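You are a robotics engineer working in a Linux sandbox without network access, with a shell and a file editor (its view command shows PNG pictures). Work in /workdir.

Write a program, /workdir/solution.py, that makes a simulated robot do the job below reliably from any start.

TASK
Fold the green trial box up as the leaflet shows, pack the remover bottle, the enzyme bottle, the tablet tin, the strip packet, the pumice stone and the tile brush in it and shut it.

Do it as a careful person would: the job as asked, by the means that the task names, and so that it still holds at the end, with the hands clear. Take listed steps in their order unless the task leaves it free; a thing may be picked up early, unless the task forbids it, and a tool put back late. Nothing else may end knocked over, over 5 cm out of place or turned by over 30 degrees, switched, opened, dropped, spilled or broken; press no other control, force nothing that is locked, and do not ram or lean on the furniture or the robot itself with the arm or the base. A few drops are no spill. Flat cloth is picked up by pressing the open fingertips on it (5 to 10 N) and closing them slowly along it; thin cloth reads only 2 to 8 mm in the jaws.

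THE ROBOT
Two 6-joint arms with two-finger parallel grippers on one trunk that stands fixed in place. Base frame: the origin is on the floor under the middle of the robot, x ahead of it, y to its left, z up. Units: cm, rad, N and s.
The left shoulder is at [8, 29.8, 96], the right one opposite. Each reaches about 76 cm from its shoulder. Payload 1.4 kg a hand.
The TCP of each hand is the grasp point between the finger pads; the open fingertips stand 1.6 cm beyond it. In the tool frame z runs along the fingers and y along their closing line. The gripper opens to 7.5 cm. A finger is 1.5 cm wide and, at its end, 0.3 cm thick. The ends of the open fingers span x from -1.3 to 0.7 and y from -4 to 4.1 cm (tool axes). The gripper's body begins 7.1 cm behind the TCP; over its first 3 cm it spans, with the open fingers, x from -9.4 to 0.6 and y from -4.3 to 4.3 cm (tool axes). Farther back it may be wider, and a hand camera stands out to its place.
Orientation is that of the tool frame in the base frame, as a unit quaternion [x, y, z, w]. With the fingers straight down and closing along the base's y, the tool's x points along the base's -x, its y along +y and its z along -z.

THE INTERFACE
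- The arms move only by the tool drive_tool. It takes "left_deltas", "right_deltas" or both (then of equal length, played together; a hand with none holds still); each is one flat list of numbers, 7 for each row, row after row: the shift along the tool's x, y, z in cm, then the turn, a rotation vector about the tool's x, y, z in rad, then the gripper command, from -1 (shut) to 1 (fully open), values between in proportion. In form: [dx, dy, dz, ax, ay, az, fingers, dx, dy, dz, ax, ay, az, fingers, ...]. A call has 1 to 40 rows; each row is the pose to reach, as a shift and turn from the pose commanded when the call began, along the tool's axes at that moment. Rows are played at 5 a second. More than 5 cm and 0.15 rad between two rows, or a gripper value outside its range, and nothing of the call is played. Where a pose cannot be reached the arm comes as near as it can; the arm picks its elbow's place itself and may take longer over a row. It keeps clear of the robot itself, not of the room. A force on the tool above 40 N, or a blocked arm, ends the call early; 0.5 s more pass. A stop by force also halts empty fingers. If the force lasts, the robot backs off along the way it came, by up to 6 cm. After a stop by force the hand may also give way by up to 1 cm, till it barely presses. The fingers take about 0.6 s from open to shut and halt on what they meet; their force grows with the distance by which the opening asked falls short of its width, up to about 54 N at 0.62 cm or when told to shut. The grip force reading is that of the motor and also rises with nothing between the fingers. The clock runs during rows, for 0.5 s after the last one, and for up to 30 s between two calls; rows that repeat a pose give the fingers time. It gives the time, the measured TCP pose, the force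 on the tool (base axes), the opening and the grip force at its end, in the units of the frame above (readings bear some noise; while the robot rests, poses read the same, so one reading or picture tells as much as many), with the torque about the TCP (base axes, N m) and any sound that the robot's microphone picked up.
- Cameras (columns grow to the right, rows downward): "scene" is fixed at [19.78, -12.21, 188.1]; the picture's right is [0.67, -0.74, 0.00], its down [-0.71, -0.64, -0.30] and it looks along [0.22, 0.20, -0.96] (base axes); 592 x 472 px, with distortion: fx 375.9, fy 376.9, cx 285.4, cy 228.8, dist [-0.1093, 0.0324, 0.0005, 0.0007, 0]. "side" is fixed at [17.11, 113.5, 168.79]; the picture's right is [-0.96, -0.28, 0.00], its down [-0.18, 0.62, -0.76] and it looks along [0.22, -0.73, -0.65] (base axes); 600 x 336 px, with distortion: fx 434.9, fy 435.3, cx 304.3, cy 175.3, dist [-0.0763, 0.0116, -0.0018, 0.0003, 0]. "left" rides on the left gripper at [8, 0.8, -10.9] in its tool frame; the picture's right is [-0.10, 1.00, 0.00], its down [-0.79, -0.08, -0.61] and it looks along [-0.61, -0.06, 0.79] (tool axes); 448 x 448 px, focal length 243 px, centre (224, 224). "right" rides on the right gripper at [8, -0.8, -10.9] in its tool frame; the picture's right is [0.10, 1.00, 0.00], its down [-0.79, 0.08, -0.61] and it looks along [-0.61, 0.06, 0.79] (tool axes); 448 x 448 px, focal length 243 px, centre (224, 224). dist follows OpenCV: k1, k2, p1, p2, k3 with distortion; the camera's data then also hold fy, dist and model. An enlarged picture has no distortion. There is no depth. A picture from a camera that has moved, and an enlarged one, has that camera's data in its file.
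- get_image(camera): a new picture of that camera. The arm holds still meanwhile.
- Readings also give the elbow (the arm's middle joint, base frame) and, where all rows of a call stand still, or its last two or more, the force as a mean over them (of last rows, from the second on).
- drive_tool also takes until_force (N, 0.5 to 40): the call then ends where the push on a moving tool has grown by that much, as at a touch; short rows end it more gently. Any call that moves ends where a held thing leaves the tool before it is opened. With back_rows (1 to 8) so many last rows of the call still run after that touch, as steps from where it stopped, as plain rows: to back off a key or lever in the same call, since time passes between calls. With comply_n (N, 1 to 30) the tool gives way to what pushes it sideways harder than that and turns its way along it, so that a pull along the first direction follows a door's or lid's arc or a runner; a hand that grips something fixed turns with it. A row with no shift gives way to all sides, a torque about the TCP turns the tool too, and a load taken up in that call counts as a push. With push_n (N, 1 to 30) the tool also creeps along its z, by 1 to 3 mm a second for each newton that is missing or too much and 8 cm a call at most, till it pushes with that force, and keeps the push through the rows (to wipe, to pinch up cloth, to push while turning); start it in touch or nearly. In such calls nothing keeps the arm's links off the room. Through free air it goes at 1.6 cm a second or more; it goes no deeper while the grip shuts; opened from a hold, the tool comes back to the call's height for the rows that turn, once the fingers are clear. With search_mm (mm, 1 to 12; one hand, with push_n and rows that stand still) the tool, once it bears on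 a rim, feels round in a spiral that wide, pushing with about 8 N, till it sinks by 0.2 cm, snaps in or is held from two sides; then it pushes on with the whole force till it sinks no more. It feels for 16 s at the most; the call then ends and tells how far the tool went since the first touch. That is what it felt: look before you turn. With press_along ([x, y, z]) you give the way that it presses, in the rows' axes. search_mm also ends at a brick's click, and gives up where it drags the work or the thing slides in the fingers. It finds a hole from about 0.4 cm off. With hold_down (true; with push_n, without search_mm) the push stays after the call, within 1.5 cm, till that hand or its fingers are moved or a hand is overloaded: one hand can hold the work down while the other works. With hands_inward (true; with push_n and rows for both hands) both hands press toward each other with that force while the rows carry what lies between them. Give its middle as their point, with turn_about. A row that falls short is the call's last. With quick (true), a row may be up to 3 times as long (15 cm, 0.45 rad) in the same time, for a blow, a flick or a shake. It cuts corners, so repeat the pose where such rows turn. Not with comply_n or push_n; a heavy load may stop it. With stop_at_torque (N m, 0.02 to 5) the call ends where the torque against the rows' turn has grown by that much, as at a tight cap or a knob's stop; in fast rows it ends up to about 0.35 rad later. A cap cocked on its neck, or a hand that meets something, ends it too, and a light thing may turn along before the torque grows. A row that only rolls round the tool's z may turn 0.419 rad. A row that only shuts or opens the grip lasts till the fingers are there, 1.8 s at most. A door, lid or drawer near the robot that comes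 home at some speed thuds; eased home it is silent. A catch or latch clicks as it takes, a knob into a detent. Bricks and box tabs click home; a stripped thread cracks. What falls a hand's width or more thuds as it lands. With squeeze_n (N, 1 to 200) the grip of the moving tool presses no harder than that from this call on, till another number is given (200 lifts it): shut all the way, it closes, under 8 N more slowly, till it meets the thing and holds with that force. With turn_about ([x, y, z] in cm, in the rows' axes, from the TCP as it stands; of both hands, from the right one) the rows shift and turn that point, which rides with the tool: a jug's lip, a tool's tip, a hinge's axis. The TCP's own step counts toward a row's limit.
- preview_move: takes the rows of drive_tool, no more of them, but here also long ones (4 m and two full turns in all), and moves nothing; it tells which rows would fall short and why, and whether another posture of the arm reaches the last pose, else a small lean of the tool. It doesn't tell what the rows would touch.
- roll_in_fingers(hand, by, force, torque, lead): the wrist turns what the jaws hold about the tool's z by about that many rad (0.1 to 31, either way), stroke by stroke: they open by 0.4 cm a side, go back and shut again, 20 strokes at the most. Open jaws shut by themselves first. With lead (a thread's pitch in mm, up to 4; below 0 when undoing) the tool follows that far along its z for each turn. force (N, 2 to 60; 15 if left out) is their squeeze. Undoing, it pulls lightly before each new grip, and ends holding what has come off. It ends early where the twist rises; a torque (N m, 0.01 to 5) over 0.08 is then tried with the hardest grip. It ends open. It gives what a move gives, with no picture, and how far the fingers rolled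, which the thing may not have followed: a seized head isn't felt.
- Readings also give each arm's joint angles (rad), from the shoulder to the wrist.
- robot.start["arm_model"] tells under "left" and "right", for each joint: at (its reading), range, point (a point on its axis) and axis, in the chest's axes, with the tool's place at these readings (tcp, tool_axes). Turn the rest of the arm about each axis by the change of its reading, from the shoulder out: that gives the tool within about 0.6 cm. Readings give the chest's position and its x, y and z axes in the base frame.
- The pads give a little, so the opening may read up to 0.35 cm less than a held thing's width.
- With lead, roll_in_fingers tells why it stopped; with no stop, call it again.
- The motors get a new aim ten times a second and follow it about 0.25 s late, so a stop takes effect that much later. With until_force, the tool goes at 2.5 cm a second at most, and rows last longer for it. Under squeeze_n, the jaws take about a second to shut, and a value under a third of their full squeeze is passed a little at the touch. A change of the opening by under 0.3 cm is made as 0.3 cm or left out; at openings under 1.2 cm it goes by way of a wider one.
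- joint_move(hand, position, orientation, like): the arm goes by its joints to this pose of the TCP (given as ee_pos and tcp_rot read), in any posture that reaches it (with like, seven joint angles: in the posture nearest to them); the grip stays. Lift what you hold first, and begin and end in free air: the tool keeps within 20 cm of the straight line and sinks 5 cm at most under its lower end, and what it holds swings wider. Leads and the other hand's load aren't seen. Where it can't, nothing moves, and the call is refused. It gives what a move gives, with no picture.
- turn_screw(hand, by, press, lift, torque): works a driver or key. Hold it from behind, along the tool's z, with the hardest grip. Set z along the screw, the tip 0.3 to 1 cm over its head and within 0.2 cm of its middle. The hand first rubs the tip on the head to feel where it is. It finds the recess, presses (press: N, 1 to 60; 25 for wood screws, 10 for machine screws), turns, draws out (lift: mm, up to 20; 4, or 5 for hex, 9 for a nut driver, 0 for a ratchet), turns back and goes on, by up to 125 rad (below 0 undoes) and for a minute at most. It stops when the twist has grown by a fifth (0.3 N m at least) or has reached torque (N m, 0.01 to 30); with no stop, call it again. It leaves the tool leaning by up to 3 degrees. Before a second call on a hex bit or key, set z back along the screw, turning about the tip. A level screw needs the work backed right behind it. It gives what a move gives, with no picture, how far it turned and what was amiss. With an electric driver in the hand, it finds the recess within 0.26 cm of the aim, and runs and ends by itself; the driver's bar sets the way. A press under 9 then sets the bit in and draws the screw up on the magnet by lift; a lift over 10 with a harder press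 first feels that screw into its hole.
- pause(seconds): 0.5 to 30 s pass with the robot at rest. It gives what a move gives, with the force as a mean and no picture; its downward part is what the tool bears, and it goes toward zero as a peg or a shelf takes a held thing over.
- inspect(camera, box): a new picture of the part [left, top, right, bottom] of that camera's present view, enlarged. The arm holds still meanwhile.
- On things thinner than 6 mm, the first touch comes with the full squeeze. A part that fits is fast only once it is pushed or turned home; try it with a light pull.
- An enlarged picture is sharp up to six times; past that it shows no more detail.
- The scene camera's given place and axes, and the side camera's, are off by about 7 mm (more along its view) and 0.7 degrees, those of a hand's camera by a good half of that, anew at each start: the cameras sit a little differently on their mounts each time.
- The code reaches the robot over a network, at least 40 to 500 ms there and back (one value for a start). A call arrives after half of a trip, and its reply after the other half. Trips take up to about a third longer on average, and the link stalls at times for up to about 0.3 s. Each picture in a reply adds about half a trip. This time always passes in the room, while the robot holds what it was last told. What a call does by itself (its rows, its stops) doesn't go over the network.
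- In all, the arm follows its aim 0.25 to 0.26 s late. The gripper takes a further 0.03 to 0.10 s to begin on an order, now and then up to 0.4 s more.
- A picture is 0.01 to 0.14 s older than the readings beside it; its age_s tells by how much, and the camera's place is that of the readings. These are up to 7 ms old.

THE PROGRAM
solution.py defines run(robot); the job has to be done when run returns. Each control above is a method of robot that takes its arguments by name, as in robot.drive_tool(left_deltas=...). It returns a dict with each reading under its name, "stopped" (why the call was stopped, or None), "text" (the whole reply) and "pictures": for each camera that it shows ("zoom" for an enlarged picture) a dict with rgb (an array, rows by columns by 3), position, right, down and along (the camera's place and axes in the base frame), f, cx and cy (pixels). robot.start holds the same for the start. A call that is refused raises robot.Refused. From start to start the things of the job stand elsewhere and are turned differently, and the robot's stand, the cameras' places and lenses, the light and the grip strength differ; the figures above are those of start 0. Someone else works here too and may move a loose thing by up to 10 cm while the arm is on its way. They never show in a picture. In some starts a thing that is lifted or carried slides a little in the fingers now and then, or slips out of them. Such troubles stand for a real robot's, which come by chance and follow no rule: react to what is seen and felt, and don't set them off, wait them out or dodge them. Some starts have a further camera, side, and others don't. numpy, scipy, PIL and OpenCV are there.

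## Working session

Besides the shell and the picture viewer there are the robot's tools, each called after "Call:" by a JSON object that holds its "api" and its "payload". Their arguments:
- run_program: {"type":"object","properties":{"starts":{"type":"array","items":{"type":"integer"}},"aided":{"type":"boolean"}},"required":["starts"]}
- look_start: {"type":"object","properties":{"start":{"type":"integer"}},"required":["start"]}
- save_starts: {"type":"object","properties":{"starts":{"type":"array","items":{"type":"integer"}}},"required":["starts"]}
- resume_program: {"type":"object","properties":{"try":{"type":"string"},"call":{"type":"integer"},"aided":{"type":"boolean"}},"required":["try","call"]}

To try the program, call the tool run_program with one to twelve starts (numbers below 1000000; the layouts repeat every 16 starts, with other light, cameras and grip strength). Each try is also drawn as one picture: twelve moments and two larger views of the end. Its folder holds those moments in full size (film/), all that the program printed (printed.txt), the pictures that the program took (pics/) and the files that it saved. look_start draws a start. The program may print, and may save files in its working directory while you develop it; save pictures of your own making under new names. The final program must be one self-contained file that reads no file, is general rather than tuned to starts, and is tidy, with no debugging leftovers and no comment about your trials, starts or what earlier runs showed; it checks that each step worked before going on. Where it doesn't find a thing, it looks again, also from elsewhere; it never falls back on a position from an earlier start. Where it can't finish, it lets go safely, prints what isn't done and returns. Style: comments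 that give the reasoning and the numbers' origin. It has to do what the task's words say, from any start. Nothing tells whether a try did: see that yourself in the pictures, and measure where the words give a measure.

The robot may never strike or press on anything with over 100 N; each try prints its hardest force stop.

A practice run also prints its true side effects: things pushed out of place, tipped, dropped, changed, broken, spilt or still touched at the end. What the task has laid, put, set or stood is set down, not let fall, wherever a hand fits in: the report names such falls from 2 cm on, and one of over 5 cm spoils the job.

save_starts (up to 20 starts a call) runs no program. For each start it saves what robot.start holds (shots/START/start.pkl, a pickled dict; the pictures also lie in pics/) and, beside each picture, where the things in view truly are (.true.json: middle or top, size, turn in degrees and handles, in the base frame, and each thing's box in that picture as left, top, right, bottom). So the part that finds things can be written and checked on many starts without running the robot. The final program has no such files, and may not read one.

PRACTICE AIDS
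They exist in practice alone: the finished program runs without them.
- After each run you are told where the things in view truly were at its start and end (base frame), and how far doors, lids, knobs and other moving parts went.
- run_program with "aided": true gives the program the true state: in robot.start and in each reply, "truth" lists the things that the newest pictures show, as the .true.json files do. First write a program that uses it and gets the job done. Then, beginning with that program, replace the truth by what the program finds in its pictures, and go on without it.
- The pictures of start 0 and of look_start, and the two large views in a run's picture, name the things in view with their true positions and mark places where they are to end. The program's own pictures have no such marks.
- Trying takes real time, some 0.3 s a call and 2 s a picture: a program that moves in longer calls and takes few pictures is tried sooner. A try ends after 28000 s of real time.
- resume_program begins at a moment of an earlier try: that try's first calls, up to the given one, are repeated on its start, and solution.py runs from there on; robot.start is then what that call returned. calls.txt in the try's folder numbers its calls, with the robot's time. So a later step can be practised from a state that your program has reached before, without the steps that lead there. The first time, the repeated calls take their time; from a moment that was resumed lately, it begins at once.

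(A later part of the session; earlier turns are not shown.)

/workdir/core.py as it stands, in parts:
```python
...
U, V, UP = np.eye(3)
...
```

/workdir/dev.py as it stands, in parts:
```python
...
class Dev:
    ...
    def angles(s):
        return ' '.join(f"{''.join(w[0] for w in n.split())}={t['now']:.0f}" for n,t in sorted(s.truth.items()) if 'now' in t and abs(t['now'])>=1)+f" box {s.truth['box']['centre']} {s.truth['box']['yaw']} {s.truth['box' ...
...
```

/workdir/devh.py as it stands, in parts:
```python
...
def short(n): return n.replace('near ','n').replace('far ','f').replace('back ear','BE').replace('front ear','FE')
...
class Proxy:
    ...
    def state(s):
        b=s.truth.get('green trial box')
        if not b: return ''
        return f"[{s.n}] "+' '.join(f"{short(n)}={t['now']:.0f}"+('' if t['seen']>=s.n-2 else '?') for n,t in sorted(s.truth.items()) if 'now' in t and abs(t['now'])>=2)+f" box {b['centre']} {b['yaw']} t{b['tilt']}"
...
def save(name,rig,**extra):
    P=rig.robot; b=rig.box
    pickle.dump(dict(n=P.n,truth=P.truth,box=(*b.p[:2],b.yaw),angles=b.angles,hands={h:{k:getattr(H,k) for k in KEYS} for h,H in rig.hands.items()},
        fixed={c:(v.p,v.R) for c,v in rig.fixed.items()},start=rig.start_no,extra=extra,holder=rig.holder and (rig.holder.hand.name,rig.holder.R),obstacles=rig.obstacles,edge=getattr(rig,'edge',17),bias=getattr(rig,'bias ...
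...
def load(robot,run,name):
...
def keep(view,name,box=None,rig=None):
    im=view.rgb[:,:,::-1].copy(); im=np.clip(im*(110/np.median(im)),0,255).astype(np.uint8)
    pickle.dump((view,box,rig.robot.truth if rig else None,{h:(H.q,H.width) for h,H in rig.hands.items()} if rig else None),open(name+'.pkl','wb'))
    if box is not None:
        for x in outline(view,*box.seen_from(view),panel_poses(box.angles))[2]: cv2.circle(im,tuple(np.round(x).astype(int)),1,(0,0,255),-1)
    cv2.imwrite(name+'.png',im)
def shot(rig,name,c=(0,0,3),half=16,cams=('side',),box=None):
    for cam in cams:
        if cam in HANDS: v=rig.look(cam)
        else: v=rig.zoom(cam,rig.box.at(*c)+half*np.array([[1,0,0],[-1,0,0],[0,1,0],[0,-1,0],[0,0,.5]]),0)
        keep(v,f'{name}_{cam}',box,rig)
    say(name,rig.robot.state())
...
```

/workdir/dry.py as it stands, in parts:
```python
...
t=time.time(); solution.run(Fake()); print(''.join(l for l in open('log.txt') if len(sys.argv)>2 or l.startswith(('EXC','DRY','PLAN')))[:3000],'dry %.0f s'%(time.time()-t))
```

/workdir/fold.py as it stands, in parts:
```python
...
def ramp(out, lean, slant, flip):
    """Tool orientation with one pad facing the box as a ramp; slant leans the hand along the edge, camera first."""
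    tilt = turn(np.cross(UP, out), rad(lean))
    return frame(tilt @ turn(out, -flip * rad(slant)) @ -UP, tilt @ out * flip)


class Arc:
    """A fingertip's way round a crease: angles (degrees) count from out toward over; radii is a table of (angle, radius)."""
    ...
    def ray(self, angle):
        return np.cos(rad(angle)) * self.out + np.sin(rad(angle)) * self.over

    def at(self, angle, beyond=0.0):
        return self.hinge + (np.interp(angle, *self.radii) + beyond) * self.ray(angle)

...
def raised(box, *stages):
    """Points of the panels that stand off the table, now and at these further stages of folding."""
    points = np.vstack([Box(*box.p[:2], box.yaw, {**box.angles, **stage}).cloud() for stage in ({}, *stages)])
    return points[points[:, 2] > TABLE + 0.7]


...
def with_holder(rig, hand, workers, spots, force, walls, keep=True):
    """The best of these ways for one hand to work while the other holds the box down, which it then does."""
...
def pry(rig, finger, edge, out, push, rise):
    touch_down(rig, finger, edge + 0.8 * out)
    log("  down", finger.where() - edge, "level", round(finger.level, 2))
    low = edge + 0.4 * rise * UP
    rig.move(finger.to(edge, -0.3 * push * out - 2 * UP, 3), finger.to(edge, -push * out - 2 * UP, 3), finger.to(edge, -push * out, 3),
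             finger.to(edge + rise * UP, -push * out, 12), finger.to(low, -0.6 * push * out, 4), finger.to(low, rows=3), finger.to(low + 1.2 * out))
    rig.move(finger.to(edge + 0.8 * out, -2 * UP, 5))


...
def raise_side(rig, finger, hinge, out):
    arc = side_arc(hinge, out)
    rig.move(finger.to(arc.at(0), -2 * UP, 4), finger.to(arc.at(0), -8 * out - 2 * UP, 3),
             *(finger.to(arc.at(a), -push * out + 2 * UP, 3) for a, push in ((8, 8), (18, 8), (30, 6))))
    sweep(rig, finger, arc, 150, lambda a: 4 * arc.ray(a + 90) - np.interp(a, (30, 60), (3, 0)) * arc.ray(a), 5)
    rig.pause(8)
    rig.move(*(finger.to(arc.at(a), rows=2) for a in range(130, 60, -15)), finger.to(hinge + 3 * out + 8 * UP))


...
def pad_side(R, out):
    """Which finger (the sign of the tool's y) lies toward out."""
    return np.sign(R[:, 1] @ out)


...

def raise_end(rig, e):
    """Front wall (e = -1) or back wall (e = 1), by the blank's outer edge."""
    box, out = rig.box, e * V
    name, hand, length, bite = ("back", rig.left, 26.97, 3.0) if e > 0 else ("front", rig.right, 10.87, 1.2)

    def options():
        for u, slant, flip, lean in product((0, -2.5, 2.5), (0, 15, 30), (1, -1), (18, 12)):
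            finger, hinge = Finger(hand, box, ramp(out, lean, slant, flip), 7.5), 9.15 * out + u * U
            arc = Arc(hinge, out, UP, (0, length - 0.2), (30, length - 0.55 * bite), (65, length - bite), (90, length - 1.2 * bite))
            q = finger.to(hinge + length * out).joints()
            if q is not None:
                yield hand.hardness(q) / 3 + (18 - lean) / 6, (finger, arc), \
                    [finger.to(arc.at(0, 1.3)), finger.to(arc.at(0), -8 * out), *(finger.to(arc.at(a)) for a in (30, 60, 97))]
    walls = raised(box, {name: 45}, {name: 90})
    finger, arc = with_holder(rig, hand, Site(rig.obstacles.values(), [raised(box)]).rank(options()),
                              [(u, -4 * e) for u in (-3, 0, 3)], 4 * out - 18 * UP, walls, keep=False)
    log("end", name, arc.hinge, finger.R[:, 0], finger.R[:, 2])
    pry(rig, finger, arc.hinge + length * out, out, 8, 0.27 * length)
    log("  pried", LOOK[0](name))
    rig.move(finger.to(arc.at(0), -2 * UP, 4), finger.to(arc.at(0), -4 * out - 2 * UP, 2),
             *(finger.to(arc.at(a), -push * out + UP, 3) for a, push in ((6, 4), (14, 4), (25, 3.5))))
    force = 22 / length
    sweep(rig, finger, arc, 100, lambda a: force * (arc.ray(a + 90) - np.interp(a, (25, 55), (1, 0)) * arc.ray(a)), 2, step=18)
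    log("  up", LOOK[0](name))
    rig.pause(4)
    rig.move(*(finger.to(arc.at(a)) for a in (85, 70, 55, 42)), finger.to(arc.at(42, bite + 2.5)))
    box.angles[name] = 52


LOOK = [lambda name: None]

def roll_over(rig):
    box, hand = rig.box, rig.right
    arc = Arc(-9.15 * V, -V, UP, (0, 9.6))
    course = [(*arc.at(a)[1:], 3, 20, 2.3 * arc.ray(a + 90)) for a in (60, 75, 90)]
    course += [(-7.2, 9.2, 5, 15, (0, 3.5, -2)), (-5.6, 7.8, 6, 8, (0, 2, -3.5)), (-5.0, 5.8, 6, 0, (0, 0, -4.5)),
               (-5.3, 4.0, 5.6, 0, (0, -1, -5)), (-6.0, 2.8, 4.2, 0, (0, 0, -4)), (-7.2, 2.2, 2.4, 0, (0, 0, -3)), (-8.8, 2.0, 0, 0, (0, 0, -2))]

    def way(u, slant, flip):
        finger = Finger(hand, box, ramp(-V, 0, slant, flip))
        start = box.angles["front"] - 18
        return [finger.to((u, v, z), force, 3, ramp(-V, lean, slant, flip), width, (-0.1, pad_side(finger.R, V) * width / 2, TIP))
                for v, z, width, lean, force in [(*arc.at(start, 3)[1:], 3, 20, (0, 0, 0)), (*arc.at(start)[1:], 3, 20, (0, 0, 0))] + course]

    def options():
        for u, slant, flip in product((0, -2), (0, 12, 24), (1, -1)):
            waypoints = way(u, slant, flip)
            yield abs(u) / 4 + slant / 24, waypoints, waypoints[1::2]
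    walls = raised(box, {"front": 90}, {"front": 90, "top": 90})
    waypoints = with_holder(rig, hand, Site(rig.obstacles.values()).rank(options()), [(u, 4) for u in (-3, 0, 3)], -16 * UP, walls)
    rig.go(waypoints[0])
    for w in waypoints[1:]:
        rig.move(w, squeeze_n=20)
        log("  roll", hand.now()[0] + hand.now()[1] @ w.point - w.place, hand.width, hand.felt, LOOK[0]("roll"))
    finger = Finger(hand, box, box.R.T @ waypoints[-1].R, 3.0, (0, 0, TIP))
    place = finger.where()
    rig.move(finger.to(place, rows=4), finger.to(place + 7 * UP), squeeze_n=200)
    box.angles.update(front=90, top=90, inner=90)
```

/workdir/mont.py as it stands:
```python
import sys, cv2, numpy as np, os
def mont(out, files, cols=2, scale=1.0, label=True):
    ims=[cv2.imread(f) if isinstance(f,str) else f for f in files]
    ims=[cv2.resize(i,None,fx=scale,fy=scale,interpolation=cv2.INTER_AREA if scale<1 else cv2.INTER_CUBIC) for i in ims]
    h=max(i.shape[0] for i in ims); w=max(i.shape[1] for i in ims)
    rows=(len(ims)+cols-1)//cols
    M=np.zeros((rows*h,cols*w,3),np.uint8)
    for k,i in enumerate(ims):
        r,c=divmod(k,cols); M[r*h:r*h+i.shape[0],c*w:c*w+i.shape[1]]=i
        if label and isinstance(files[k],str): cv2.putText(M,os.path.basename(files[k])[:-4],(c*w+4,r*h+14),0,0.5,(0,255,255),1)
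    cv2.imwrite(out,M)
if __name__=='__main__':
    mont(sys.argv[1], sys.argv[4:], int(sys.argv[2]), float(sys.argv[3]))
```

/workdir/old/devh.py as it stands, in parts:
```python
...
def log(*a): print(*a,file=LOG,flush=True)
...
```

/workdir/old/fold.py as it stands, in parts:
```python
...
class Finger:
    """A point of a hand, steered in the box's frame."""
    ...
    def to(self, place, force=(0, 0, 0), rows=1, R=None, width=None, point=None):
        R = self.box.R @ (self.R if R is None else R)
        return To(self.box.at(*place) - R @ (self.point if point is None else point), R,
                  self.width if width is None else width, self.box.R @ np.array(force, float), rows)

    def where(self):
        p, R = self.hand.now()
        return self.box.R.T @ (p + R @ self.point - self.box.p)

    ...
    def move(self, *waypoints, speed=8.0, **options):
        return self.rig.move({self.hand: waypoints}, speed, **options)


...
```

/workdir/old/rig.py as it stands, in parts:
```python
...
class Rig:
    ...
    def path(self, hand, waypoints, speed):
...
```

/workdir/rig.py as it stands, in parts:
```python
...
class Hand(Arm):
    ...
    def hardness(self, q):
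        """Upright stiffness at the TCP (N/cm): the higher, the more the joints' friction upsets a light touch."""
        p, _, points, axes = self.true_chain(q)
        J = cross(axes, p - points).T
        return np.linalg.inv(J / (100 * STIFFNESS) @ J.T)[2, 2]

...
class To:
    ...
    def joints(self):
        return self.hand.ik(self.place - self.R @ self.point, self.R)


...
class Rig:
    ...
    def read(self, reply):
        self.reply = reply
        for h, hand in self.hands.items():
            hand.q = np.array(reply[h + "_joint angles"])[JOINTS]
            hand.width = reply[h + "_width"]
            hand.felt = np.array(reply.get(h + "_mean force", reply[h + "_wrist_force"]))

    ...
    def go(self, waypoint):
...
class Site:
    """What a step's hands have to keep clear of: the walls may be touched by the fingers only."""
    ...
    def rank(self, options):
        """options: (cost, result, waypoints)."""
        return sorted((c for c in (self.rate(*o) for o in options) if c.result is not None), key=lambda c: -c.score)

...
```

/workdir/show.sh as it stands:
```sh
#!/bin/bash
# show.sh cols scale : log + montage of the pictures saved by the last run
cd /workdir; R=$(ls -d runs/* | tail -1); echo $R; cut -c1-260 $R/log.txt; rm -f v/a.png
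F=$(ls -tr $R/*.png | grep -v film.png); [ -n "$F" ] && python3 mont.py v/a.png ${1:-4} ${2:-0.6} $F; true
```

```bash
cd /workdir && ls runs/042_start10 runs/042_start10/film | head -60; cut -c1-220 runs/042_start10/log.txt | tail -50; sed -n 160,170p runs/042_start10/calls.txt | cut -c1-200
```

```text
runs/042_start10:
back_scene.pkl
back_scene.png
back_side.pkl
back_side.png
calls.txt
film
film.png
log.txt
pics
printed.txt
rolled_right.pkl
rolled_right.png
rolled_scene.pkl
rolled_scene.png
rolled_side.pkl
rolled_side.png
solution.py
st_back.pkl
st_front.pkl
st_rolled.pkl

runs/042_start10/film:
00_357s.png
01_391s.png
02_419s.png
03_431s.png
04_452s.png
05_456s.png
06_461s.png
07_465s.png
08_468s.png
09_498s.png
10_522s.png
11_548s.png
   travel left [0.61 0.51 1.92 0.28 1.55 0.83] vias 2 short 0.0
  hold left [0. 4. 0.] [-0.51  0.28 -0.15] [-0.49  4.31 20.57]
end front [-2.5  -9.15 -0.  ] [-1.  0. -0.] [ 0.    0.31 -0.95]
   travel right [0.19 0.6  1.78 0.74 1.26 0.03] vias 0 short 0.0
  down [-0.25 -0.61  0.  ] level -0.19
  pried [153] far=71? fBE=90 fFE=91? near=80 nBE=82 nFE=84 box [39.6, -0.9, 74.1] 9.0 t0
    sweep 52 more 0.0 [ 0.05  0.26 -0.33] [-0.3 -0.6 -0.7] [-0.01 -0.02]
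    sweep 70 more -2.0 [ 0.02  0.03 -0.08] [-0.8 -0.7 -0.5] [0.02 0.01]
    sweep 89 more -2.0 [-0.    0.   -0.06] [-1.3  0.1 -0.3] [0.01 0.01]
    sweep 100 more -2.0 [-0.22 -0.01 -0.05] [-1.8 -1.   0.2] [-0.01  0.01]
  up [160] far=71 fBE=90 fFE=91 front=2 inner=12? near=80 nBE=82 nFE=84 top=3? box [39.6, -1.0, 74.1] 9.0 t0
[164] far=71 fBE=90 fFE=91? front=2? near=80 nBE=82 nFE=84 top=3 box [39.6, -1.0, 74.1] 9.0 t0
CHECKPOINT front 164
PLAN right 6 -4.4 0.6
   travel left [ 0.61  0.41  2.18 -0.09  1.54  0.83] vias 0 short 0.0
  hold left [0. 4. 0.] [-0.82  0.66 -0.37] [-1.89  2.38 22.14]
   travel right [ 0.08  0.7   1.55  0.91  1.23 -0.09] vias 2 short 0.0
  roll [-0.08  0.16 -0.11] 3.06 [ 0.4  -0.09  0.89] [171] far=71 fBE=90 fFE=91? front=2 near=80 nBE=82 nFE=84? top=3 box [39.6, -1.0, 74.1] 9.0 t0
  roll [-0.12  1.33  0.73] 3.06 [-0.29 -0.13 -0.85] [174] far=71? fBE=90 fFE=91? front=2 near=80 nBE=82 nFE=84 top=3 box [39.6, -1.0, 74.1] 9.0 t0
  roll [-0.1   1.17  0.48] 3.06 [-0.52 -0.11 -0.84] [177] far=71? fBE=90 fFE=91 front=2 near=80 nBE=82 nFE=84 top=3 box [39.6, -1.0, 74.1] 9.0 t0
  roll [-0.03  1.1   0.45] 3.06 [-1.48 -0.46 -0.33] [180] far=71? fBE=90 fFE=91 front=2 near=80 nBE=82 nFE=84 top=3 box [39.6, -1.0, 74.1] 9.0 t0
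  roll [-0.25  1.32 -0.14] 4.96 [-1.9  -0.99 -0.17] [183] far=71? fBE=90 fFE=91 front=2 near=80 nBE=82 nFE=84 top=3 box [39.6, -1.0, 74.1] 9.0 t0
  roll [-0.28  0.48 -0.93] 6.05 [-2.2  -1.11 -0.21] [186] far=71? fBE=90 fFE=91 front=2 near=80 nBE=82 nFE=84 top=3 box [39.6, -1.0, 74.1] 9.0 t0
  roll [-0.37 -0.49 -1.42] 6.05 [-2.28 -1.36  0.3 ] [189] far=71? fBE=90 fFE=91 front=2 near=80? nBE=82 nFE=84 top=3 box [39.6, -1.0, 74.1] 9.0 t0
  roll [-0.56 -1.04 -1.59] 5.74 [0.31 0.35 0.72] [192] far=71? fBE=90 fFE=91 front=2 near=80? nBE=82 nFE=84 top=3 box [39.6, -1.0, 74.1] 9.0 t0
  roll [-0.34 -0.3  -1.18] 4.24 [0.31 0.2  0.43] [195] far=71? fBE=90 fFE=91 front=2 near=80? nBE=82 nFE=84 top=3 box [39.6, -1.0, 74.1] 9.0 t0
  roll [-0.5  -0.14 -1.05] 2.43 [-0.14  0.15  0.4 ] [198] far=71? fBE=90 fFE=91 front=2 near=80? nBE=82 nFE=84 top=3 box [39.6, -1.0, 74.1] 9.0 t0
  roll [-0.14 -0.03 -0.55] 0.0 [ 1.98  1.17 -0.36] [201] far=71? fBE=90 fFE=91 front=2 near=80? nBE=82 nFE=84 top=3 box [39.6, -1.0, 74.1] 9.0 t0
rolled [205] far=71? fBE=90 fFE=91 front=2 near=80 nBE=82 nFE=84 top=3 box [39.6, -1.0, 74.1] 9.0 t0
CHECKPOINT rolled 205
PLAN left 17 -4.9 0.8
   travel left [-0.8   0.1   1.6   1.3   1.57  0.  ] vias 2 short 0.0
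   travel right [ 0.71  0.5   1.93  0.32  1.48 -1.09] vias 2 short 0.0
  hold right [ 0. -4.  0.] [-0.58  0.12 -0.3 ] [-0.34 -3.87 19.23]
end back [2.5  9.15 0.  ] [-1.  0. -0.] [ 0.   -0.31 -0.95]
   travel left [-0.25  0.46  2.    0.66  1.25 -0.13] vias 0 short 0.0
  down [-0.3   0.96  0.  ] level -0.08
  pried [215] far=71 fBE=90? fFE=91 front=2 near=80 nBE=82? nFE=84 top=3 box [39.6, -1.0, 74.1] 9.0 t0
    sweep 44 more 0.0 [0.12 0.14 0.14] [ 0.4  1.5 -2. ] [ 0.01 -0.02]
    sweep 61 more -0.8 [ 0.1  -0.13 -0.23] [-2.   1.5 -1.1] [0.02 0.  ]
    sweep 78 more -1.4 [ 0.05 -0.06 -0.27] [-2.1  1.9 -2.6] [0.01 0.  ]
    sweep 94 more -2.0 [-0.09  0.02 -0.31] [-2.5  1.2 -1. ] [0.03 0.01]
   # 221 ['the right forearm leant on something, up to 5 N:']
    sweep 99 more -2.0 [ 0.08  0.02 -0.13] [-1.8  1.2 -1. ] [0.02 0.01]
  up [223] far=71 fBE=90? fFE=91 flap=3? front=3 lid=54? near=80 nBE=82 nFE=84 top=3 box [39.6, -1.0, 74.1] 8.0 t0
   travel right [-0.8   0.1   1.6   1.3   1.57  0.  ] vias 2 short 0.0
   travel left [-0.8   0.1   1.6   1.3   1.57  0.  ] vias 2 short 0.0
back [231] far=71? fBE=90? fFE=91? front=3? lid=26 near=80? nBE=82? nFE=84? top=3? box [39.6, -0.9, 74.1] 8.0 t0
CHECKPOINT back 231
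took 565 s calls,real,robot: {'drive_tool': [56.0, 482.0, 178.0], 't': 548.0, 'get_image': [38.0, 51.0, 0.0], 'pause': [2.0, 22.0, 10.0], 'inspect': [4.0, 6.0, 0.0]}
160 430.6 s get_image
161 435.2 s pause
162 438.4 s drive_tool
163 438.4 s get_image
164 438.6 s get_image
165 441.0 s drive_tool
166 444.2 s drive_tool
167 447.1 s drive_tool
168 450.3 s drive_tool
169 452.0 s drive_tool
170 452.0 s get_image
```

View /workdir/start0/pics/000_scene.png

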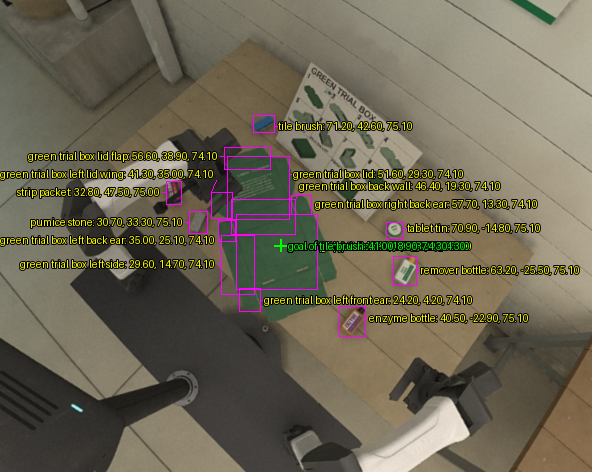

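```bash
cd /workdir && python3 mont.py v/a.png 2 0.9 runs/042_start10/rolled_side.png runs/042_start10/rolled_scene.png runs/042_start10/back_side.png runs/042_start10/back_scene.png
```

```text
(no output)
```

View /workdir/v/a.png

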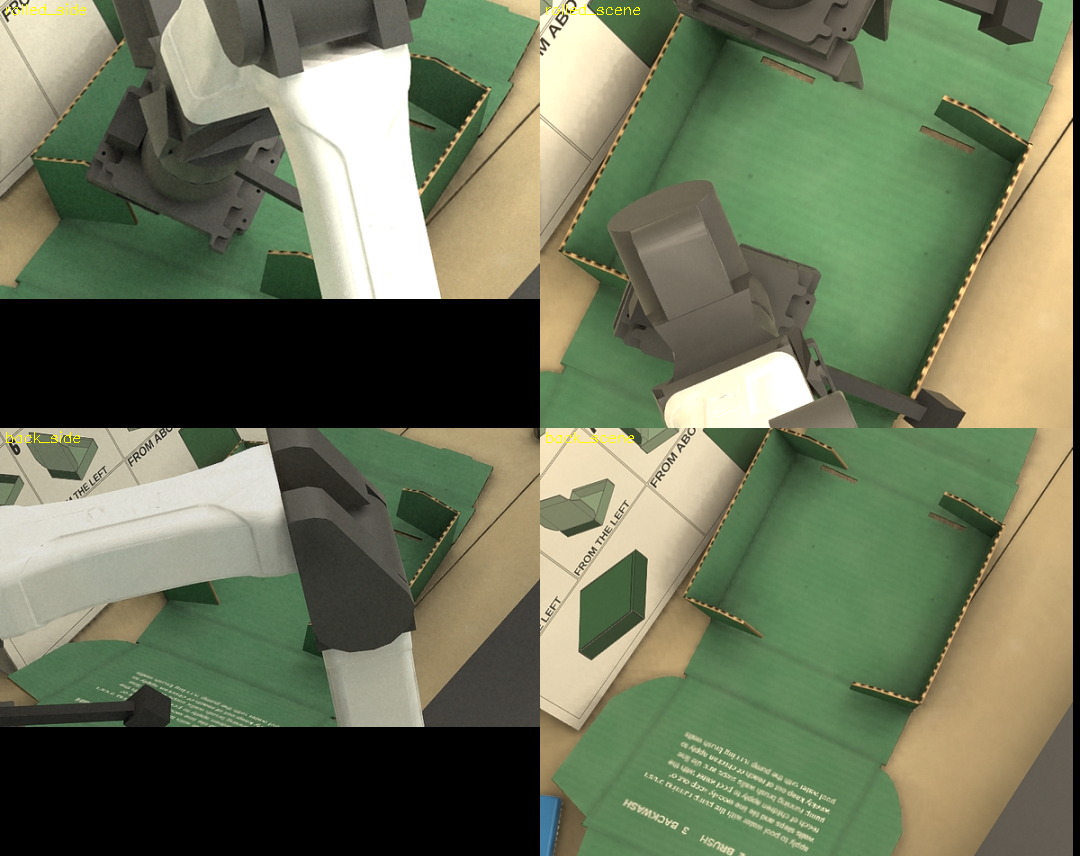

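```bash
cd /workdir && python3 - <<'E'
import re
s=open('fold.py').read()
a=s.index('def raise_end'); b=s.index('LOOK = [')
new='''def get_under(rig, e, length, rise, push, course, stages, spots):
    """Pry the blank's front (e = -1) or back end off the table, and slide a pad under it as a ramp."""
    box, out, hand = rig.box, e * V, rig.left if e > 0 else rig.right

    def options():
        for u, slant, flip, lean in product((0, -2.5, 2.5), (0, 15, 30), (1, -1), (45, 38)):
            steep, flat = (Finger(hand, box, ramp(out, a, slant, flip), 7.5) for a in (18, lean))
            edge = (9.15 + length) * out + u * U
            q = steep.to(edge).joints()
            if q is not None:
                yield hand.hardness(q) / 3 + (45 - lean) / 7 + slant / 30, (steep, flat, edge), \\
                    [steep.to(edge + 1.3 * out), steep.to(edge, -push * out), flat.to(edge + out), flat.to(edge - 3.5 * out), *course(flat, u)]
    steep, flat, edge = with_holder(rig, hand, Site(rig.obstacles.values(), [raised(box)]).rank(options()), spots, 4 * out - 18 * UP, raised(box, *stages))
    log("end", edge, flat.R[:, 0], flat.R[:, 2])
    pry(rig, steep, edge, out, push, rise)
    log("  pried", LOOK[0]("pried"))
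    flat.level = steep.level
    rig.move(flat.to(edge + 1.2 * out + UP), flat.to(edge + out, -3 * UP, 4))
    flat.level += flat.where()[2]
    rig.move(flat.to(edge + 0.1 * UP, rows=3), flat.to(edge - 3.5 * out + 0.3 * UP, -3.5 * out + 1.5 * UP, 8))
    log("  under", flat.where() - edge, hand.felt, LOOK[0]("under"))
    return flat, edge[0]


def raise_front(rig):
    def arc(u):
        return Arc(np.array([u, -9.15, 0]), -V, UP, (0, 7.4))
    finger, u = get_under(rig, -1, 10.87, 5.2, 8, lambda finger, u: [finger.to(arc(u).at(a)) for a in (45, 95)],
                          [{"front": 45}, {"front": 90}], [(u, 4) for u in (-3, 0, 3)])
    way = arc(u)
    rig.move(*(finger.to(way.at(a), 3 * way.ray(a + 90)) for a in range(15, 101, 12)), rest=14)
    log("  up", finger.where() - way.at(99), LOOK[0]("up"))
    rig.move(*(finger.to(way.at(a)) for a in (85, 70, 55, 45)), finger.to(way.at(35, 5)))
    rig.box.angles["front"] = 52


'''
open('fold.py','w').write(s[:a]+new+s[b:].replace('rig.move(finger.to(edge + 0.8 * out, -2 * UP, 5))',''))
s=open('fold.py').read()
s=s.replace('''    rig.move(finger.to(edge + 0.8 * out, -2 * UP, 5))\n''','')
s=s.replace('''    rig.move(finger.to(arc.at(0), -2 * UP, 4), finger.to(arc.at(0), -8 * out''','''    rig.move(finger.to(arc.at(0, 1), -2 * UP, 5), finger.to(arc.at(0), -2 * UP, 4), finger.to(arc.at(0), -8 * out''')
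open('fold.py','w').write(s)
E
cat > solution.py <<'E'
import sys; sys.path.insert(0,'/workdir')
from devh import *
from fold import *
import fold
@guard
def run(robot):
    rig=load(robot,'042_start10','front'); rig.box.angles['front']=2
    def look(name):
        v=rig.look('right')
        if name!='roll': keep(v,name+'_right')
        return rig.robot.state()
    fold.LOOK[0]=look
    raise_front(rig)
    shot(rig,'front',(0,-10,4),14,('side',)); save('front',rig)
    roll_over(rig)
    shot(rig,'rolled',(0,-8,3),14,('side','right')); save('rolled',rig)
E
python3 dry.py 10 all
```

```text
began 09:32:29
end [  0.   -20.02   0.  ] [-1.  0. -0.] [ 0.    0.71 -0.71]
   travel right [0.19 0.68 1.63 0.8  1.26 0.02] vias 0 short 0.0
  down [-0.  -0.8  0. ] level -0.2
  pried [168] far=71? fBE=90? fFE=91? front=2? near=80? nBE=82? nFE=84? top=3? box [39.6, -1.0, 74.1] 9.0 t0
  under [0.  3.5 0.3] [0. 0. 0.] [171] far=71? fBE=90? fFE=91? front=2? near=80? nBE=82? nFE=84? top=3? box [39.6, -1.0, 74.1] 9.0 t0
  up [-0.  0.  0.] [173] far=71? fBE=90? fFE=91? front=2? near=80? nBE=82? nFE=84? top=3? box [39.6, -1.0, 74.1] 9.0 t0
front [175] far=71? fBE=90? fFE=91? front=2? near=80? nBE=82? nFE=84? top=3? box [39.6, -1.0, 74.1] 9.0 t0
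CHECKPOINT front 175
PLAN right 6 -4.4 0.6
   travel left [ 0.61  0.41  2.18 -0.09  1.54  0.83] vias 0 short 0.0
  hold left [0. 4. 0.] [-0.01 -0.01  0.2 ] [0. 0. 0.]
   travel right [ 0.08  0.7   1.55  0.91  1.23 -0.09] vias 2 short 0.0
  roll [-0.  0.  0.] 3.0 [0. 0. 0.] [181] far=71? fBE=90? fFE=91? front=2? near=80? nBE=82? nFE=84? top=3? box [39.6, -1.0, 74.1] 9.0 t0
  roll [-0.  0.  0.] 3.0 [0. 0. 0.] [183] far=71? fBE=90? fFE=91? front=2? near=80? nBE=82? nFE=84? top=3? box [39.6, -1.0, 74.1] 9.0 t0
  roll [-0.  0.  0.] 3.0 [0. 0. 0.] [185] far=71? fBE=90? fFE=91? front=2? near=80? nBE=82? nFE=84? top=3? box [39.6, -1.0, 74.1] 9.0 t0
  roll [-0.  0.  0.] 3.0 [0. 0. 0.] [187] far=71? fBE=90? fFE=91? front=2? near=80? nBE=82? nFE=84? top=3? box [39.6, -1.0, 74.1] 9.0 t0
  roll [-0.  0.  0.] 5.0 [0. 0. 0.] [189] far=71? fBE=90? fFE=91? front=2? near=80? nBE=82? nFE=84? top=3? box [39.6, -1.0, 74.1] 9.0 t0
  roll [-0.  0.  0.] 6.0 [0. 0. 0.] [191] far=71? fBE=90? fFE=91? front=2? near=80? nBE=82? nFE=84? top=3? box [39.6, -1.0, 74.1] 9.0 t0
  roll [-0.  0. -0.] 6.0 [0. 0. 0.] [193] far=71? fBE=90? fFE=91? front=2? near=80? nBE=82? nFE=84? top=3? box [39.6, -1.0, 74.1] 9.0 t0
  roll [-0.  0. -0.] 5.6 [0. 0. 0.] [195] far=71? fBE=90? fFE=91? front=2? near=80? nBE=82? nFE=84? top=3? box [39.6, -1.0, 74.1] 9.0 t0
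  roll [-0.  0. -0.] 4.2 [0. 0. 0.] [197] far=71? fBE=90? fFE=91? front=2? near=80? nBE=82? nFE=84? top=3? box [39.6, -1.0, 74.1] 9.0 t0
  roll [-0.  0. -0.] 2.4 [0. 0. 0.] [199] far=71? fBE=90? fFE=91? front=2? near=80? nBE=82? nFE=84? top=3? box [39.6, -1.0, 74.1] 9.0 t0
  roll [-0.  0. -0.] 0.0 [0. 0. 0.] [201] far=71? fBE=90? fFE=91? front=2? near=80? nBE=82? nFE=84? top=3? box [39.6, -1.0, 74.1] 9.0 t0
rolled [204] far=71? fBE=90? fFE=91? front=2? near=80? nBE=82? nFE=84? top=3? box [39.6, -1.0, 74.1] 9.0 t0
CHECKPOINT rolled 204
took 1 s calls,real,robot: {'drive_tool': [23.0, 0.0, 0.0], 't': 0.0, 'get_image': [15.0, 0.0, 0.0], 'inspect': [2.0, 0.0, 0.0]}
 dry 1 s
```

Call:
{"api": "resume_program", "payload": {"try": "042_start10", "call": 164, "aided": true}}

```text
start 10: the program ran to its end; ended at 498 s after 40 calls; force stops 0; side effects: trial box is still touched; picture: runs/044_start10/film.png
truly, at the start (base frame, cm): green trial box middle [35.3, -3.2, 74.1], turned -3.0 degrees; remover bottle middle [20.6, -25.1, 75.1], turned 98.0 degrees; green trial box inside top [35.3, -3.0, 74.3], turned -3.0 degrees; enzyme bottle middle [29.5, -32.4, 75.1], turned 48.0 degrees; tablet tin middle [58.4, -28.1, 75.1], turned 80.0 degrees; strip packet middle [35.9, 50.6, 75.0], turned 174.0 degrees; pumice stone middle [30.2, 43.3, 75.1], turned 57.0 degrees; tile brush middle [49.2, 33.8, 75.1], turned 117.0 degrees; green trial box front wall middle [34.6, -15.0, 74.1], turned to -0.0 degrees (shut 90.0, open 0.0); green trial box wall top middle [34.4, -18.0, 74.1], turned to -0.0 degrees (shut 90.0, open 0.0); green trial box left front ear middle [21.8, -14.1, 74.1], turned to -0.0 degrees (shut 90.0, open 0.0); green trial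 box inner wall middle [34.3, -20.9, 74.1], turned to -0.0 degrees (shut 90.0, open 0.0); green trial box left side middle [22.5, -2.4, 74.1], turned to 0.0 degrees (shut 90.0, open 0.0); green trial box right front ear middle [47.4, -15.6, 74.1], turned to -0.0 degrees (shut 90.0, open 0.0); green trial box right side middle [48.1, -3.9, 74.1], turned to 0.0 degrees (shut 90.0, open 0.0); green trial box back wall middle [36.0, 8.6, 74.1], turned to -0.0 degrees (shut 90.0, open 0.0)
truly, at the end (base frame, cm): green trial box middle [39.6, -1.0, 74.1], turned 9.0 degrees; remover bottle middle [20.6, -25.1, 75.1], turned 98.0 degrees; green trial box inside top [39.6, -0.9, 74.3], turned 9.0 degrees; enzyme bottle middle [29.5, -32.4, 75.1], turned 48.0 degrees; tablet tin middle [58.4, -28.1, 75.1], turned 80.0 degrees; strip packet middle [35.9, 50.6, 75.0], turned 174.0 degrees; pumice stone middle [30.2, 43.3, 75.1], turned 57.0 degrees; tile brush middle [49.2, 33.8, 75.1], turned 117.0 degrees; green trial box back wall middle [37.8, 10.7, 74.1], turned to 0.1 degrees (shut 90.0, open 0.0); green trial box left back ear middle [30.5, 6.9, 77.3], turned to 82.1 degrees (shut 90.0, open 0.0); green trial box inner wall middle [41.4, -12.9, 81.8], turned to 12.9 degrees (shut 90.0, open 0.0); green trial box right back ear middle [46.0, 8.9, 77.3], turned to 89.6 degrees (shut 90.0, open 0.0); green trial box wall top middle [41.4, -13.1, 78.9], turned to 26.7 degrees (shut 90.0, open 0.0); green trial box left side middle [29.0, -2.6, 76.8], turned to 78.6 degrees (shut 90.0, open 0.0); green trial box right side middle [50.2, 0.6, 76.8], turned to 78.2 degrees (shut 90.0, open 0.0); green trial box front wall middle [41.2, -11.6, 76.4], turned to 55.7 degrees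 (shut 90.0, open 0.0)
truly, parts that move: green trial box front wall turns from 90 (shut) to 0 (open) degrees: -0 at the start, -0.4 to 97.8 on the way, 55.7 at the end; green trial box wall top turns from 90 (shut) to 0 (open) degrees: -0 at the start, -0 to 51.3 on the way, 26.7 at the end; green trial box left front ear turns from 90 (shut) to 0 (open) degrees: -0 at the start, -0 to 151.6 on the way, 131.2 at the end; green trial box inner wall turns from 90 (shut) to 0 (open) degrees: -0 at the start, -1.6 to 29.5 on the way, 12.9 at the end; green trial box left side turns from 90 (shut) to 0 (open) degrees: 0 at the start, 0 to 86.4 on the way, 78.6 at the end; green trial box right front ear turns from 90 (shut) to 0 (open) degrees: -0 at the start, -0 to 131.5 on the way, 131.5 at the end; green trial box right side turns from 90 (shut) to 0 (open) degrees: 0 at the start, 0 to 78.2 on the way, 78.2 at the end; green trial box back wall turns from 90 (shut) to 0 (open) degrees: -0 at the start, -0.1 to 0.1 on the way, 0.1 at the end
```

```bash
cd /workdir && ./show.sh 3 0.75
```

```text
runs/044_start10
began 09:35:13
end [  0.   -20.02   0.  ] [-1.  0. -0.] [ 0.    0.71 -0.71]
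   travel right [0.19 0.68 1.63 0.8  1.26 0.02] vias 0 short 0.0
  down [-0.16 -0.7   0.  ] level -0.49
  pried [168] far=71? fBE=90 fFE=91? front=5 near=80 nBE=82 nFE=84 top=6 box [39.6, -1.0, 74.1] 9.0 t0
  under [-0.2   4.21  0.7 ] [ 2.19 -2.56 -1.64] [171] far=71 fBE=90 fFE=91 front=15 inner=5 near=80 nBE=82 nFE=84 top=11 box [39.6, -1.0, 74.1] 9.0 t0
  up [-0.01 -0.16  0.25] [173] far=71? fBE=90 fFE=91 front=97 inner=5 near=75 nBE=82 nFE=125 top=13 box [39.6, -1.0, 74.1] 9.0 t0
front [175] far=70 fBE=90 fFE=91? front=51 near=75 nBE=82 nFE=125 top=6 box [39.6, -1.0, 74.1] 9.0 t0
CHECKPOINT front 175
PLAN right 6 -4.4 0.6
   travel left [ 0.61  0.41  2.18 -0.09  1.54  0.83] vias 0 short 0.0
  hold left [0. 4. 0.] [-0.7   0.46 -0.31] [-1.8   1.86 20.55]
   travel right [ 0.08  0.7   1.55  0.91  1.23 -0.09] vias 2 short 0.0
  roll [-0.01  0.09 -0.14] 3.06 [ 0.06 -0.11  0.6 ] [181] far=70 fBE=90 fFE=91? front=51 near=75 nBE=82 nFE=125? top=6 box [39.6, -1.0, 74.1] 9.0 t0
  roll [0.1  0.87 0.44] 3.06 [ 0.41 -0.35 -1.26] [183] far=70 fBE=90 fFE=91? front=67 near=75 nBE=82 nFE=84 top=7 box [39.6, -1.0, 74.1] 9.0 t0
  roll [-0.08  0.66  0.11] 3.06 [ 0.09 -1.06 -1.24] [185] far=70? fBE=90 fFE=91? front=79 near=75 nBE=82 nFE=86 top=7 box [39.6, -1.0, 74.1] 9.0 t0
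  roll [-0.17  0.36 -0.  ] 3.06 [-1.63 -1.96 -0.56] [187] far=70? fBE=90 fFE=93 front=91 inner=3 near=75 nBE=82 nFE=92 top=8 box [39.6, -1.0, 74.1] 9.0 t0
  roll [-0.16  0.73  0.15] 4.99 [-1.86 -3.6   2.11] [189] far=70? fBE=90 fFE=107 front=96 inner=10 near=75? nBE=82 nFE=116 top=17 box [39.6, -1.0, 74.1] 9.0 t0
  roll [-0.18  0.79  0.13] 5.95 [-1.93 -2.05  3.84] [191] far=70? fBE=90 fFE=116 front=98 inner=14 near=75? nBE=82 nFE=122 top=37 box [39.6, -1.0, 74.1] 9.0 t0
  roll [-0.15  0.76  1.  ] 5.95 [-1.98 -1.5   8.53] [193] far=70? fBE=90 fFE=125 front=98 inner=16 near=75? nBE=82 nFE=125 top=49 box [39.6, -1.0, 74.1] 9.0 t0
  roll [-0.19  0.98  2.22] 5.68 [-0.19  1.05 16.25] [195] far=70? fBE=90 fFE=127 front=98 inner=25 near=75? nBE=82 nFE=127 top=46 box [39.6, -1.0, 74.1] 9.0 t0
  roll [-0.37  1.82  3.11] 4.18 [-0.59  1.61 19.35] [197] far=70? fBE=90 fFE=129 front=97 inner=29 near=75? nBE=82 nFE=129 top=46 box [39.6, -1.0, 74.1] 9.0 t0
  roll [-0.4   2.54  3.58] 2.54 [-1.21  2.7  19.53] [199] far=70? fBE=90 fFE=130 front=97 inner=30 near=75? nBE=82 nFE=130 top=47 box [39.6, -1.0, 74.1] 9.0 t0
  roll [-0.32  2.54  3.56] 0.72 [-0.86  2.88 18.36] [201] far=70? fBE=90 fFE=132 front=96 inner=27 near=75? nBE=82 nFE=131 top=51 box [39.6, -1.0, 74.1] 9.0 t0
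rolled [204] far=78 fBE=90 fFE=132? front=56 inner=13 near=79 nBE=82 nFE=131? top=27 box [39.6, -1.0, 74.1] 9.0 t0
CHECKPOINT rolled 204
took 164 s calls,real,robot: {'drive_tool': [23.0, 140.0, 57.0], 't': 498.0, 'get_image': [15.0, 19.0, 0.0], 'inspect': [2.0, 4.0, 0.0]}
```

View /workdir/v/a.png

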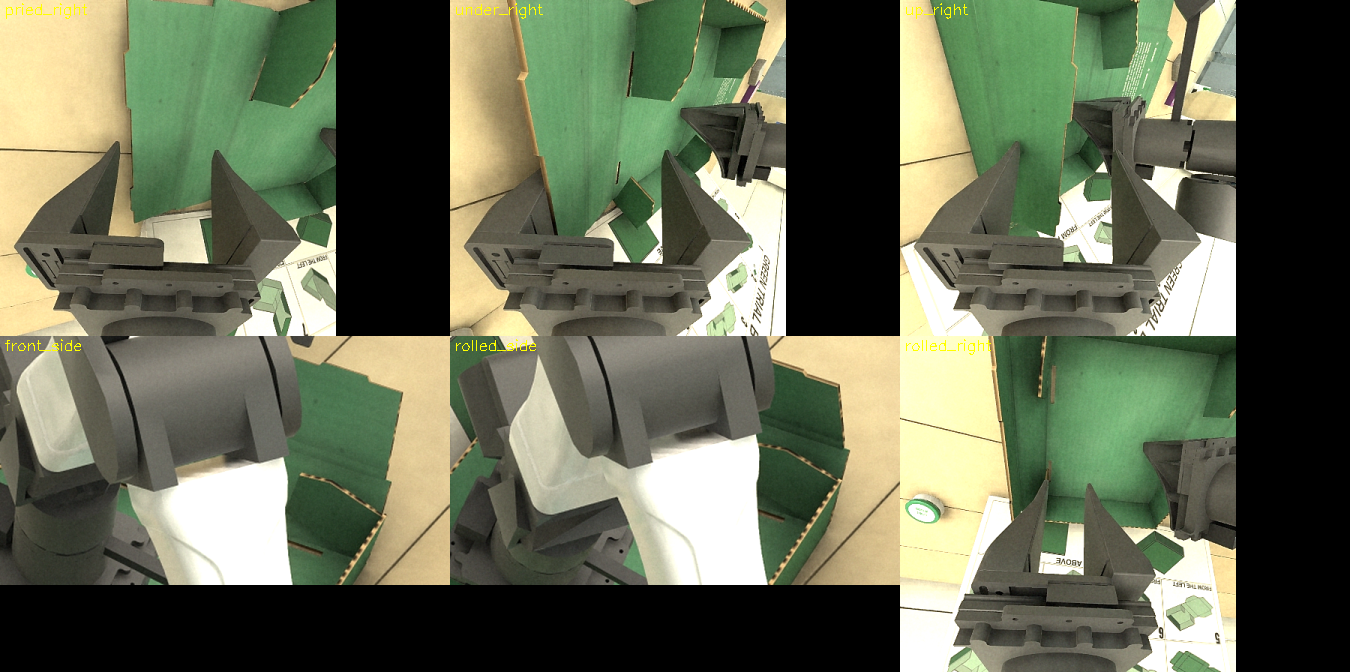

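```bash
cd /workdir
python3 - <<'E'
s=open('/workdir/fold.py').read()
s=s.replace('''def get_under(''','''def nudge_side(rig, s):
    """Folding its ears leaves a side leaning out, where the crease's friction keeps it: push it upright till the ears meet the floor."""
    box, out, hand = rig.box, s * U, rig.holder.hand.other

    def options():
        for v, slant, flip in product((-6, -3, 0, 3, 6), (0, 15, 30), (1, -1)):
            finger, place = Finger(hand, box, ramp(out, 8, slant, flip), 4.0), 10.5 * out + v * V + 3.4 * UP
            yield slant / 30, (finger, place), [finger.to(place + 2.8 * out), finger.to(place, -3 * out)]
    finger, place = with_holder(rig, hand, Site(rig.obstacles.values(), [raised(box)]).rank(options()), [(0, 4 * hand.other.side)], -16 * UP, raised(box))
    rig.go(finger.to(place + 2.8 * out + 4 * UP))
    rig.move(finger.to(place + 2.8 * out), finger.to(place, -3 * out, 5), rest=4)
    log("  nudged", finger.where() - place, LOOK[0]("roll"))
    rig.move(finger.to(place + 2.5 * out, rows=4), finger.to(place + 2.5 * out + 4 * UP))


def get_under(''')
s=s.replace('''range(15, 101, 12)), rest=14)''','''range(15, 88, 12)), rest=14)''').replace("way.at(99)","way.at(87)").replace("for a in (85, 70, 55, 45))","for a in (75, 60, 45))")
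s=s.replace('''    arc = Arc(-9.15 * V, -V, UP, (0, 9.6))
    course = [(*arc.at(a)[1:], 3, 20, 2.3 * arc.ray(a + 90)) for a in (60, 75, 90)]
    course += [(-7.2, 9.2, 5, 15, (0, 3.5, -2)), (-5.6, 7.8, 6, 8, (0, 2, -3.5)), (-5.0, 5.8, 6, 0, (0, 0, -4.5)),
               (-5.3, 4.0, 5.6, 0, (0, -1, -5)), (-6.0, 2.8, 4.2, 0, (0, 0, -4)), (-7.2, 2.2, 2.4, 0, (0, 0, -3)), (-8.8, 2.0, 0, 0, (0, 0, -2))]
''','''    arc = Arc(-9.15 * V, -V, UP, (0, 9.7))
    course = [(*arc.at(a)[1:], 3, 20, (a - 50) / 20 * arc.ray(a + 90)) for a in (65, 90)]
    course += [(-7.6, 9.3, 5, 15, (0, 2.5, -2)), (-6.2, 8.2, 6, 8, (0, 1, -4)), (-5.5, 6.8, 6, 4, (0, 0, -5)), (-5.3, 5.4, 6, 0, (0, -1, -6)),
               (-5.5, 4.0, 5.6, 0, (0, -1, -6)), (-6.1, 2.9, 4.2, 0, (0, 0, -5)), (-7.2, 2.2, 2.4, 0, (0, 0, -3)), (-8.8, 2.0, 0, 0, (0, 0, -2))]
''')
open('/workdir/fold.py','w').write(s)
E
cat > solution.py <<'E'
import sys; sys.path.insert(0,'/workdir')
from devh import *
from fold import *
import fold
@guard
def run(robot):
    rig=load(robot,'042_start10','front'); rig.box.angles['front']=2
    def look(name):
        v=rig.look('right'); T=rig.robot.truth; n=rig.robot.n
        if name=='roll' and T['top']['now']>20: keep(v,f'{name}{n}_right')
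        return ' '.join(f"{short(k)}={t['now']:.0f}" for k,t in sorted(T.items()) if 'now' in t and t['seen']==n and 'back' not in k and abs(t['now'])>1)
    fold.LOOK[0]=look
    nudge_side(rig,1); nudge_side(rig,-1)
    raise_front(rig)
    save('front',rig)
    roll_over(rig)
    shot(rig,'rolled',(0,-8,3),14,('side','right')); save('rolled',rig)
E
python3 dry.py 10
```

```text
PLAN right 2 -12.8 -0.6
EXC ['run:13', 'nudge_side:230', 'go:324'] Trouble("the right arm can't reach [54.1 -4.6 81.4]")
 dry 0 s
```

```bash
cd /workdir && python3 - <<'E'
s=open('/workdir/fold.py').read()
s=s.replace('''        for v, slant, flip in product((-6, -3, 0, 3, 6), (0, 15, 30), (1, -1)):
            finger, place = Finger(hand, box, ramp(out, 8, slant, flip), 4.0), 10.5 * out + v * V + 3.4 * UP
            yield slant / 30, (finger, place), [finger.to(place + 2.8 * out), finger.to(place, -3 * out)]''','''        for v, lean, slant, flip in product((-6, -3, 0, 3, 6), (5, -8, -20), (0, 15, 30), (1, -1)):
            R = ramp(out, lean, slant, flip)
            finger, place = Finger(hand, box, R, 5.0, (0, 2.5 * pad_side(R, out), TIP)), (10.3 + 0.03 * max(-lean, 0)) * out + v * V + 3.4 * UP
            yield slant / 30 + abs(lean - 5) / 20, (finger, place), [finger.to(place + 2.8 * out + 4 * UP), finger.to(place + 2.8 * out), finger.to(place, -3 * out)]''')
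open('/workdir/fold.py','w').write(s)
E
python3 dry.py 10
```

```text
PLAN right 45 -7.3 0.6
 dry 1 s
```

Call:
{"api": "resume_program", "payload": {"try": "042_start10", "call": 164, "aided": true}}

```text
start 10: the program ran to its end; ended at 521 s after 47 calls; force stops 0; side effects: trial box is still touched; picture: runs/045_start10/film.png
truly, at the start (base frame, cm): green trial box middle [35.3, -3.2, 74.1], turned -3.0 degrees; remover bottle middle [20.6, -25.1, 75.1], turned 98.0 degrees; green trial box inside top [35.3, -3.0, 74.3], turned -3.0 degrees; enzyme bottle middle [29.5, -32.4, 75.1], turned 48.0 degrees; tablet tin middle [58.4, -28.1, 75.1], turned 80.0 degrees; strip packet middle [35.9, 50.6, 75.0], turned 174.0 degrees; pumice stone middle [30.2, 43.3, 75.1], turned 57.0 degrees; tile brush middle [49.2, 33.8, 75.1], turned 117.0 degrees; green trial box front wall middle [34.6, -15.0, 74.1], turned to -0.0 degrees (shut 90.0, open 0.0); green trial box wall top middle [34.4, -18.0, 74.1], turned to -0.0 degrees (shut 90.0, open 0.0); green trial box left front ear middle [21.8, -14.1, 74.1], turned to -0.0 degrees (shut 90.0, open 0.0); green trial box inner wall middle [34.3, -20.9, 74.1], turned to -0.0 degrees (shut 90.0, open 0.0); green trial box left side middle [22.5, -2.4, 74.1], turned to 0.0 degrees (shut 90.0, open 0.0); green trial box right front ear middle [47.4, -15.6, 74.1], turned to -0.0 degrees (shut 90.0, open 0.0); green trial box right side middle [48.1, -3.9, 74.1], turned to 0.0 degrees (shut 90.0, open 0.0); green trial box back wall middle [36.0, 8.6, 74.1], turned to -0.0 degrees (shut 90.0, open 0.0)
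truly, at the end (base frame, cm): green trial box middle [39.6, -1.0, 74.1], turned 9.0 degrees; remover bottle middle [20.6, -25.1, 75.1], turned 98.0 degrees; green trial box inside top [39.6, -0.8, 74.3], turned 9.0 degrees; enzyme bottle middle [29.5, -32.4, 75.1], turned 48.0 degrees; tablet tin middle [58.4, -28.1, 75.1], turned 80.0 degrees; strip packet middle [35.9, 50.6, 75.0], turned 174.0 degrees; pumice stone middle [30.2, 43.3, 75.1], turned 57.0 degrees; tile brush middle [49.2, 33.8, 75.1], turned 117.0 degrees; green trial box inner wall middle [41.2, -11.6, 80.8], turned to 59.7 degrees (shut 90.0, open 0.0); green trial box back wall middle [37.8, 10.7, 74.2], turned to 0.2 degrees (shut 90.0, open 0.0); green trial box wall top middle [41.5, -13.4, 78.7], turned to 23.5 degrees (shut 90.0, open 0.0); green trial box left back ear middle [30.9, 7.0, 77.0], turned to 82.1 degrees (shut 90.0, open 0.0); green trial box right back ear middle [45.9, 8.9, 77.2], turned to 89.6 degrees (shut 90.0, open 0.0); green trial box front wall middle [41.2, -11.7, 76.3], turned to 52.0 degrees (shut 90.0, open 0.0); green trial box left front ear middle [33.6, -11.1, 77.0], turned to 84.8 degrees (shut 90.0, open 0.0); green trial box left side middle [29.4, -2.5, 76.8], turned to 86.7 degrees (shut 90.0, open 0.0)
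truly, parts that move: green trial box front wall turns from 90 (shut) to 0 (open) degrees: -0 at the start, -0 to 91.3 on the way, 52 at the end; green trial box wall top turns from 90 (shut) to 0 (open) degrees: -0 at the start, -0 to 46.5 on the way, 23.5 at the end; green trial box left front ear turns from 90 (shut) to 0 (open) degrees: -0 at the start, -0 to 101 on the way, 84.8 at the end; green trial box inner wall turns from 90 (shut) to 0 (open) degrees: -0 at the start, -1.6 to 112.4 on the way, 59.7 at the end; green trial box left side turns from 90 (shut) to 0 (open) degrees: 0 at the start, 0 to 91.8 on the way, 86.7 at the end; green trial box right front ear turns from 90 (shut) to 0 (open) degrees: -0 at the start, -0 to 98 on the way, 89.5 at the end; green trial box right side turns from 90 (shut) to 0 (open) degrees: 0 at the start, 0 to 91.9 on the way, 80.5 at the end; green trial box back wall turns from 90 (shut) to 0 (open) degrees: -0 at the start, -0 to 0.2 on the way, 0.2 at the end
```

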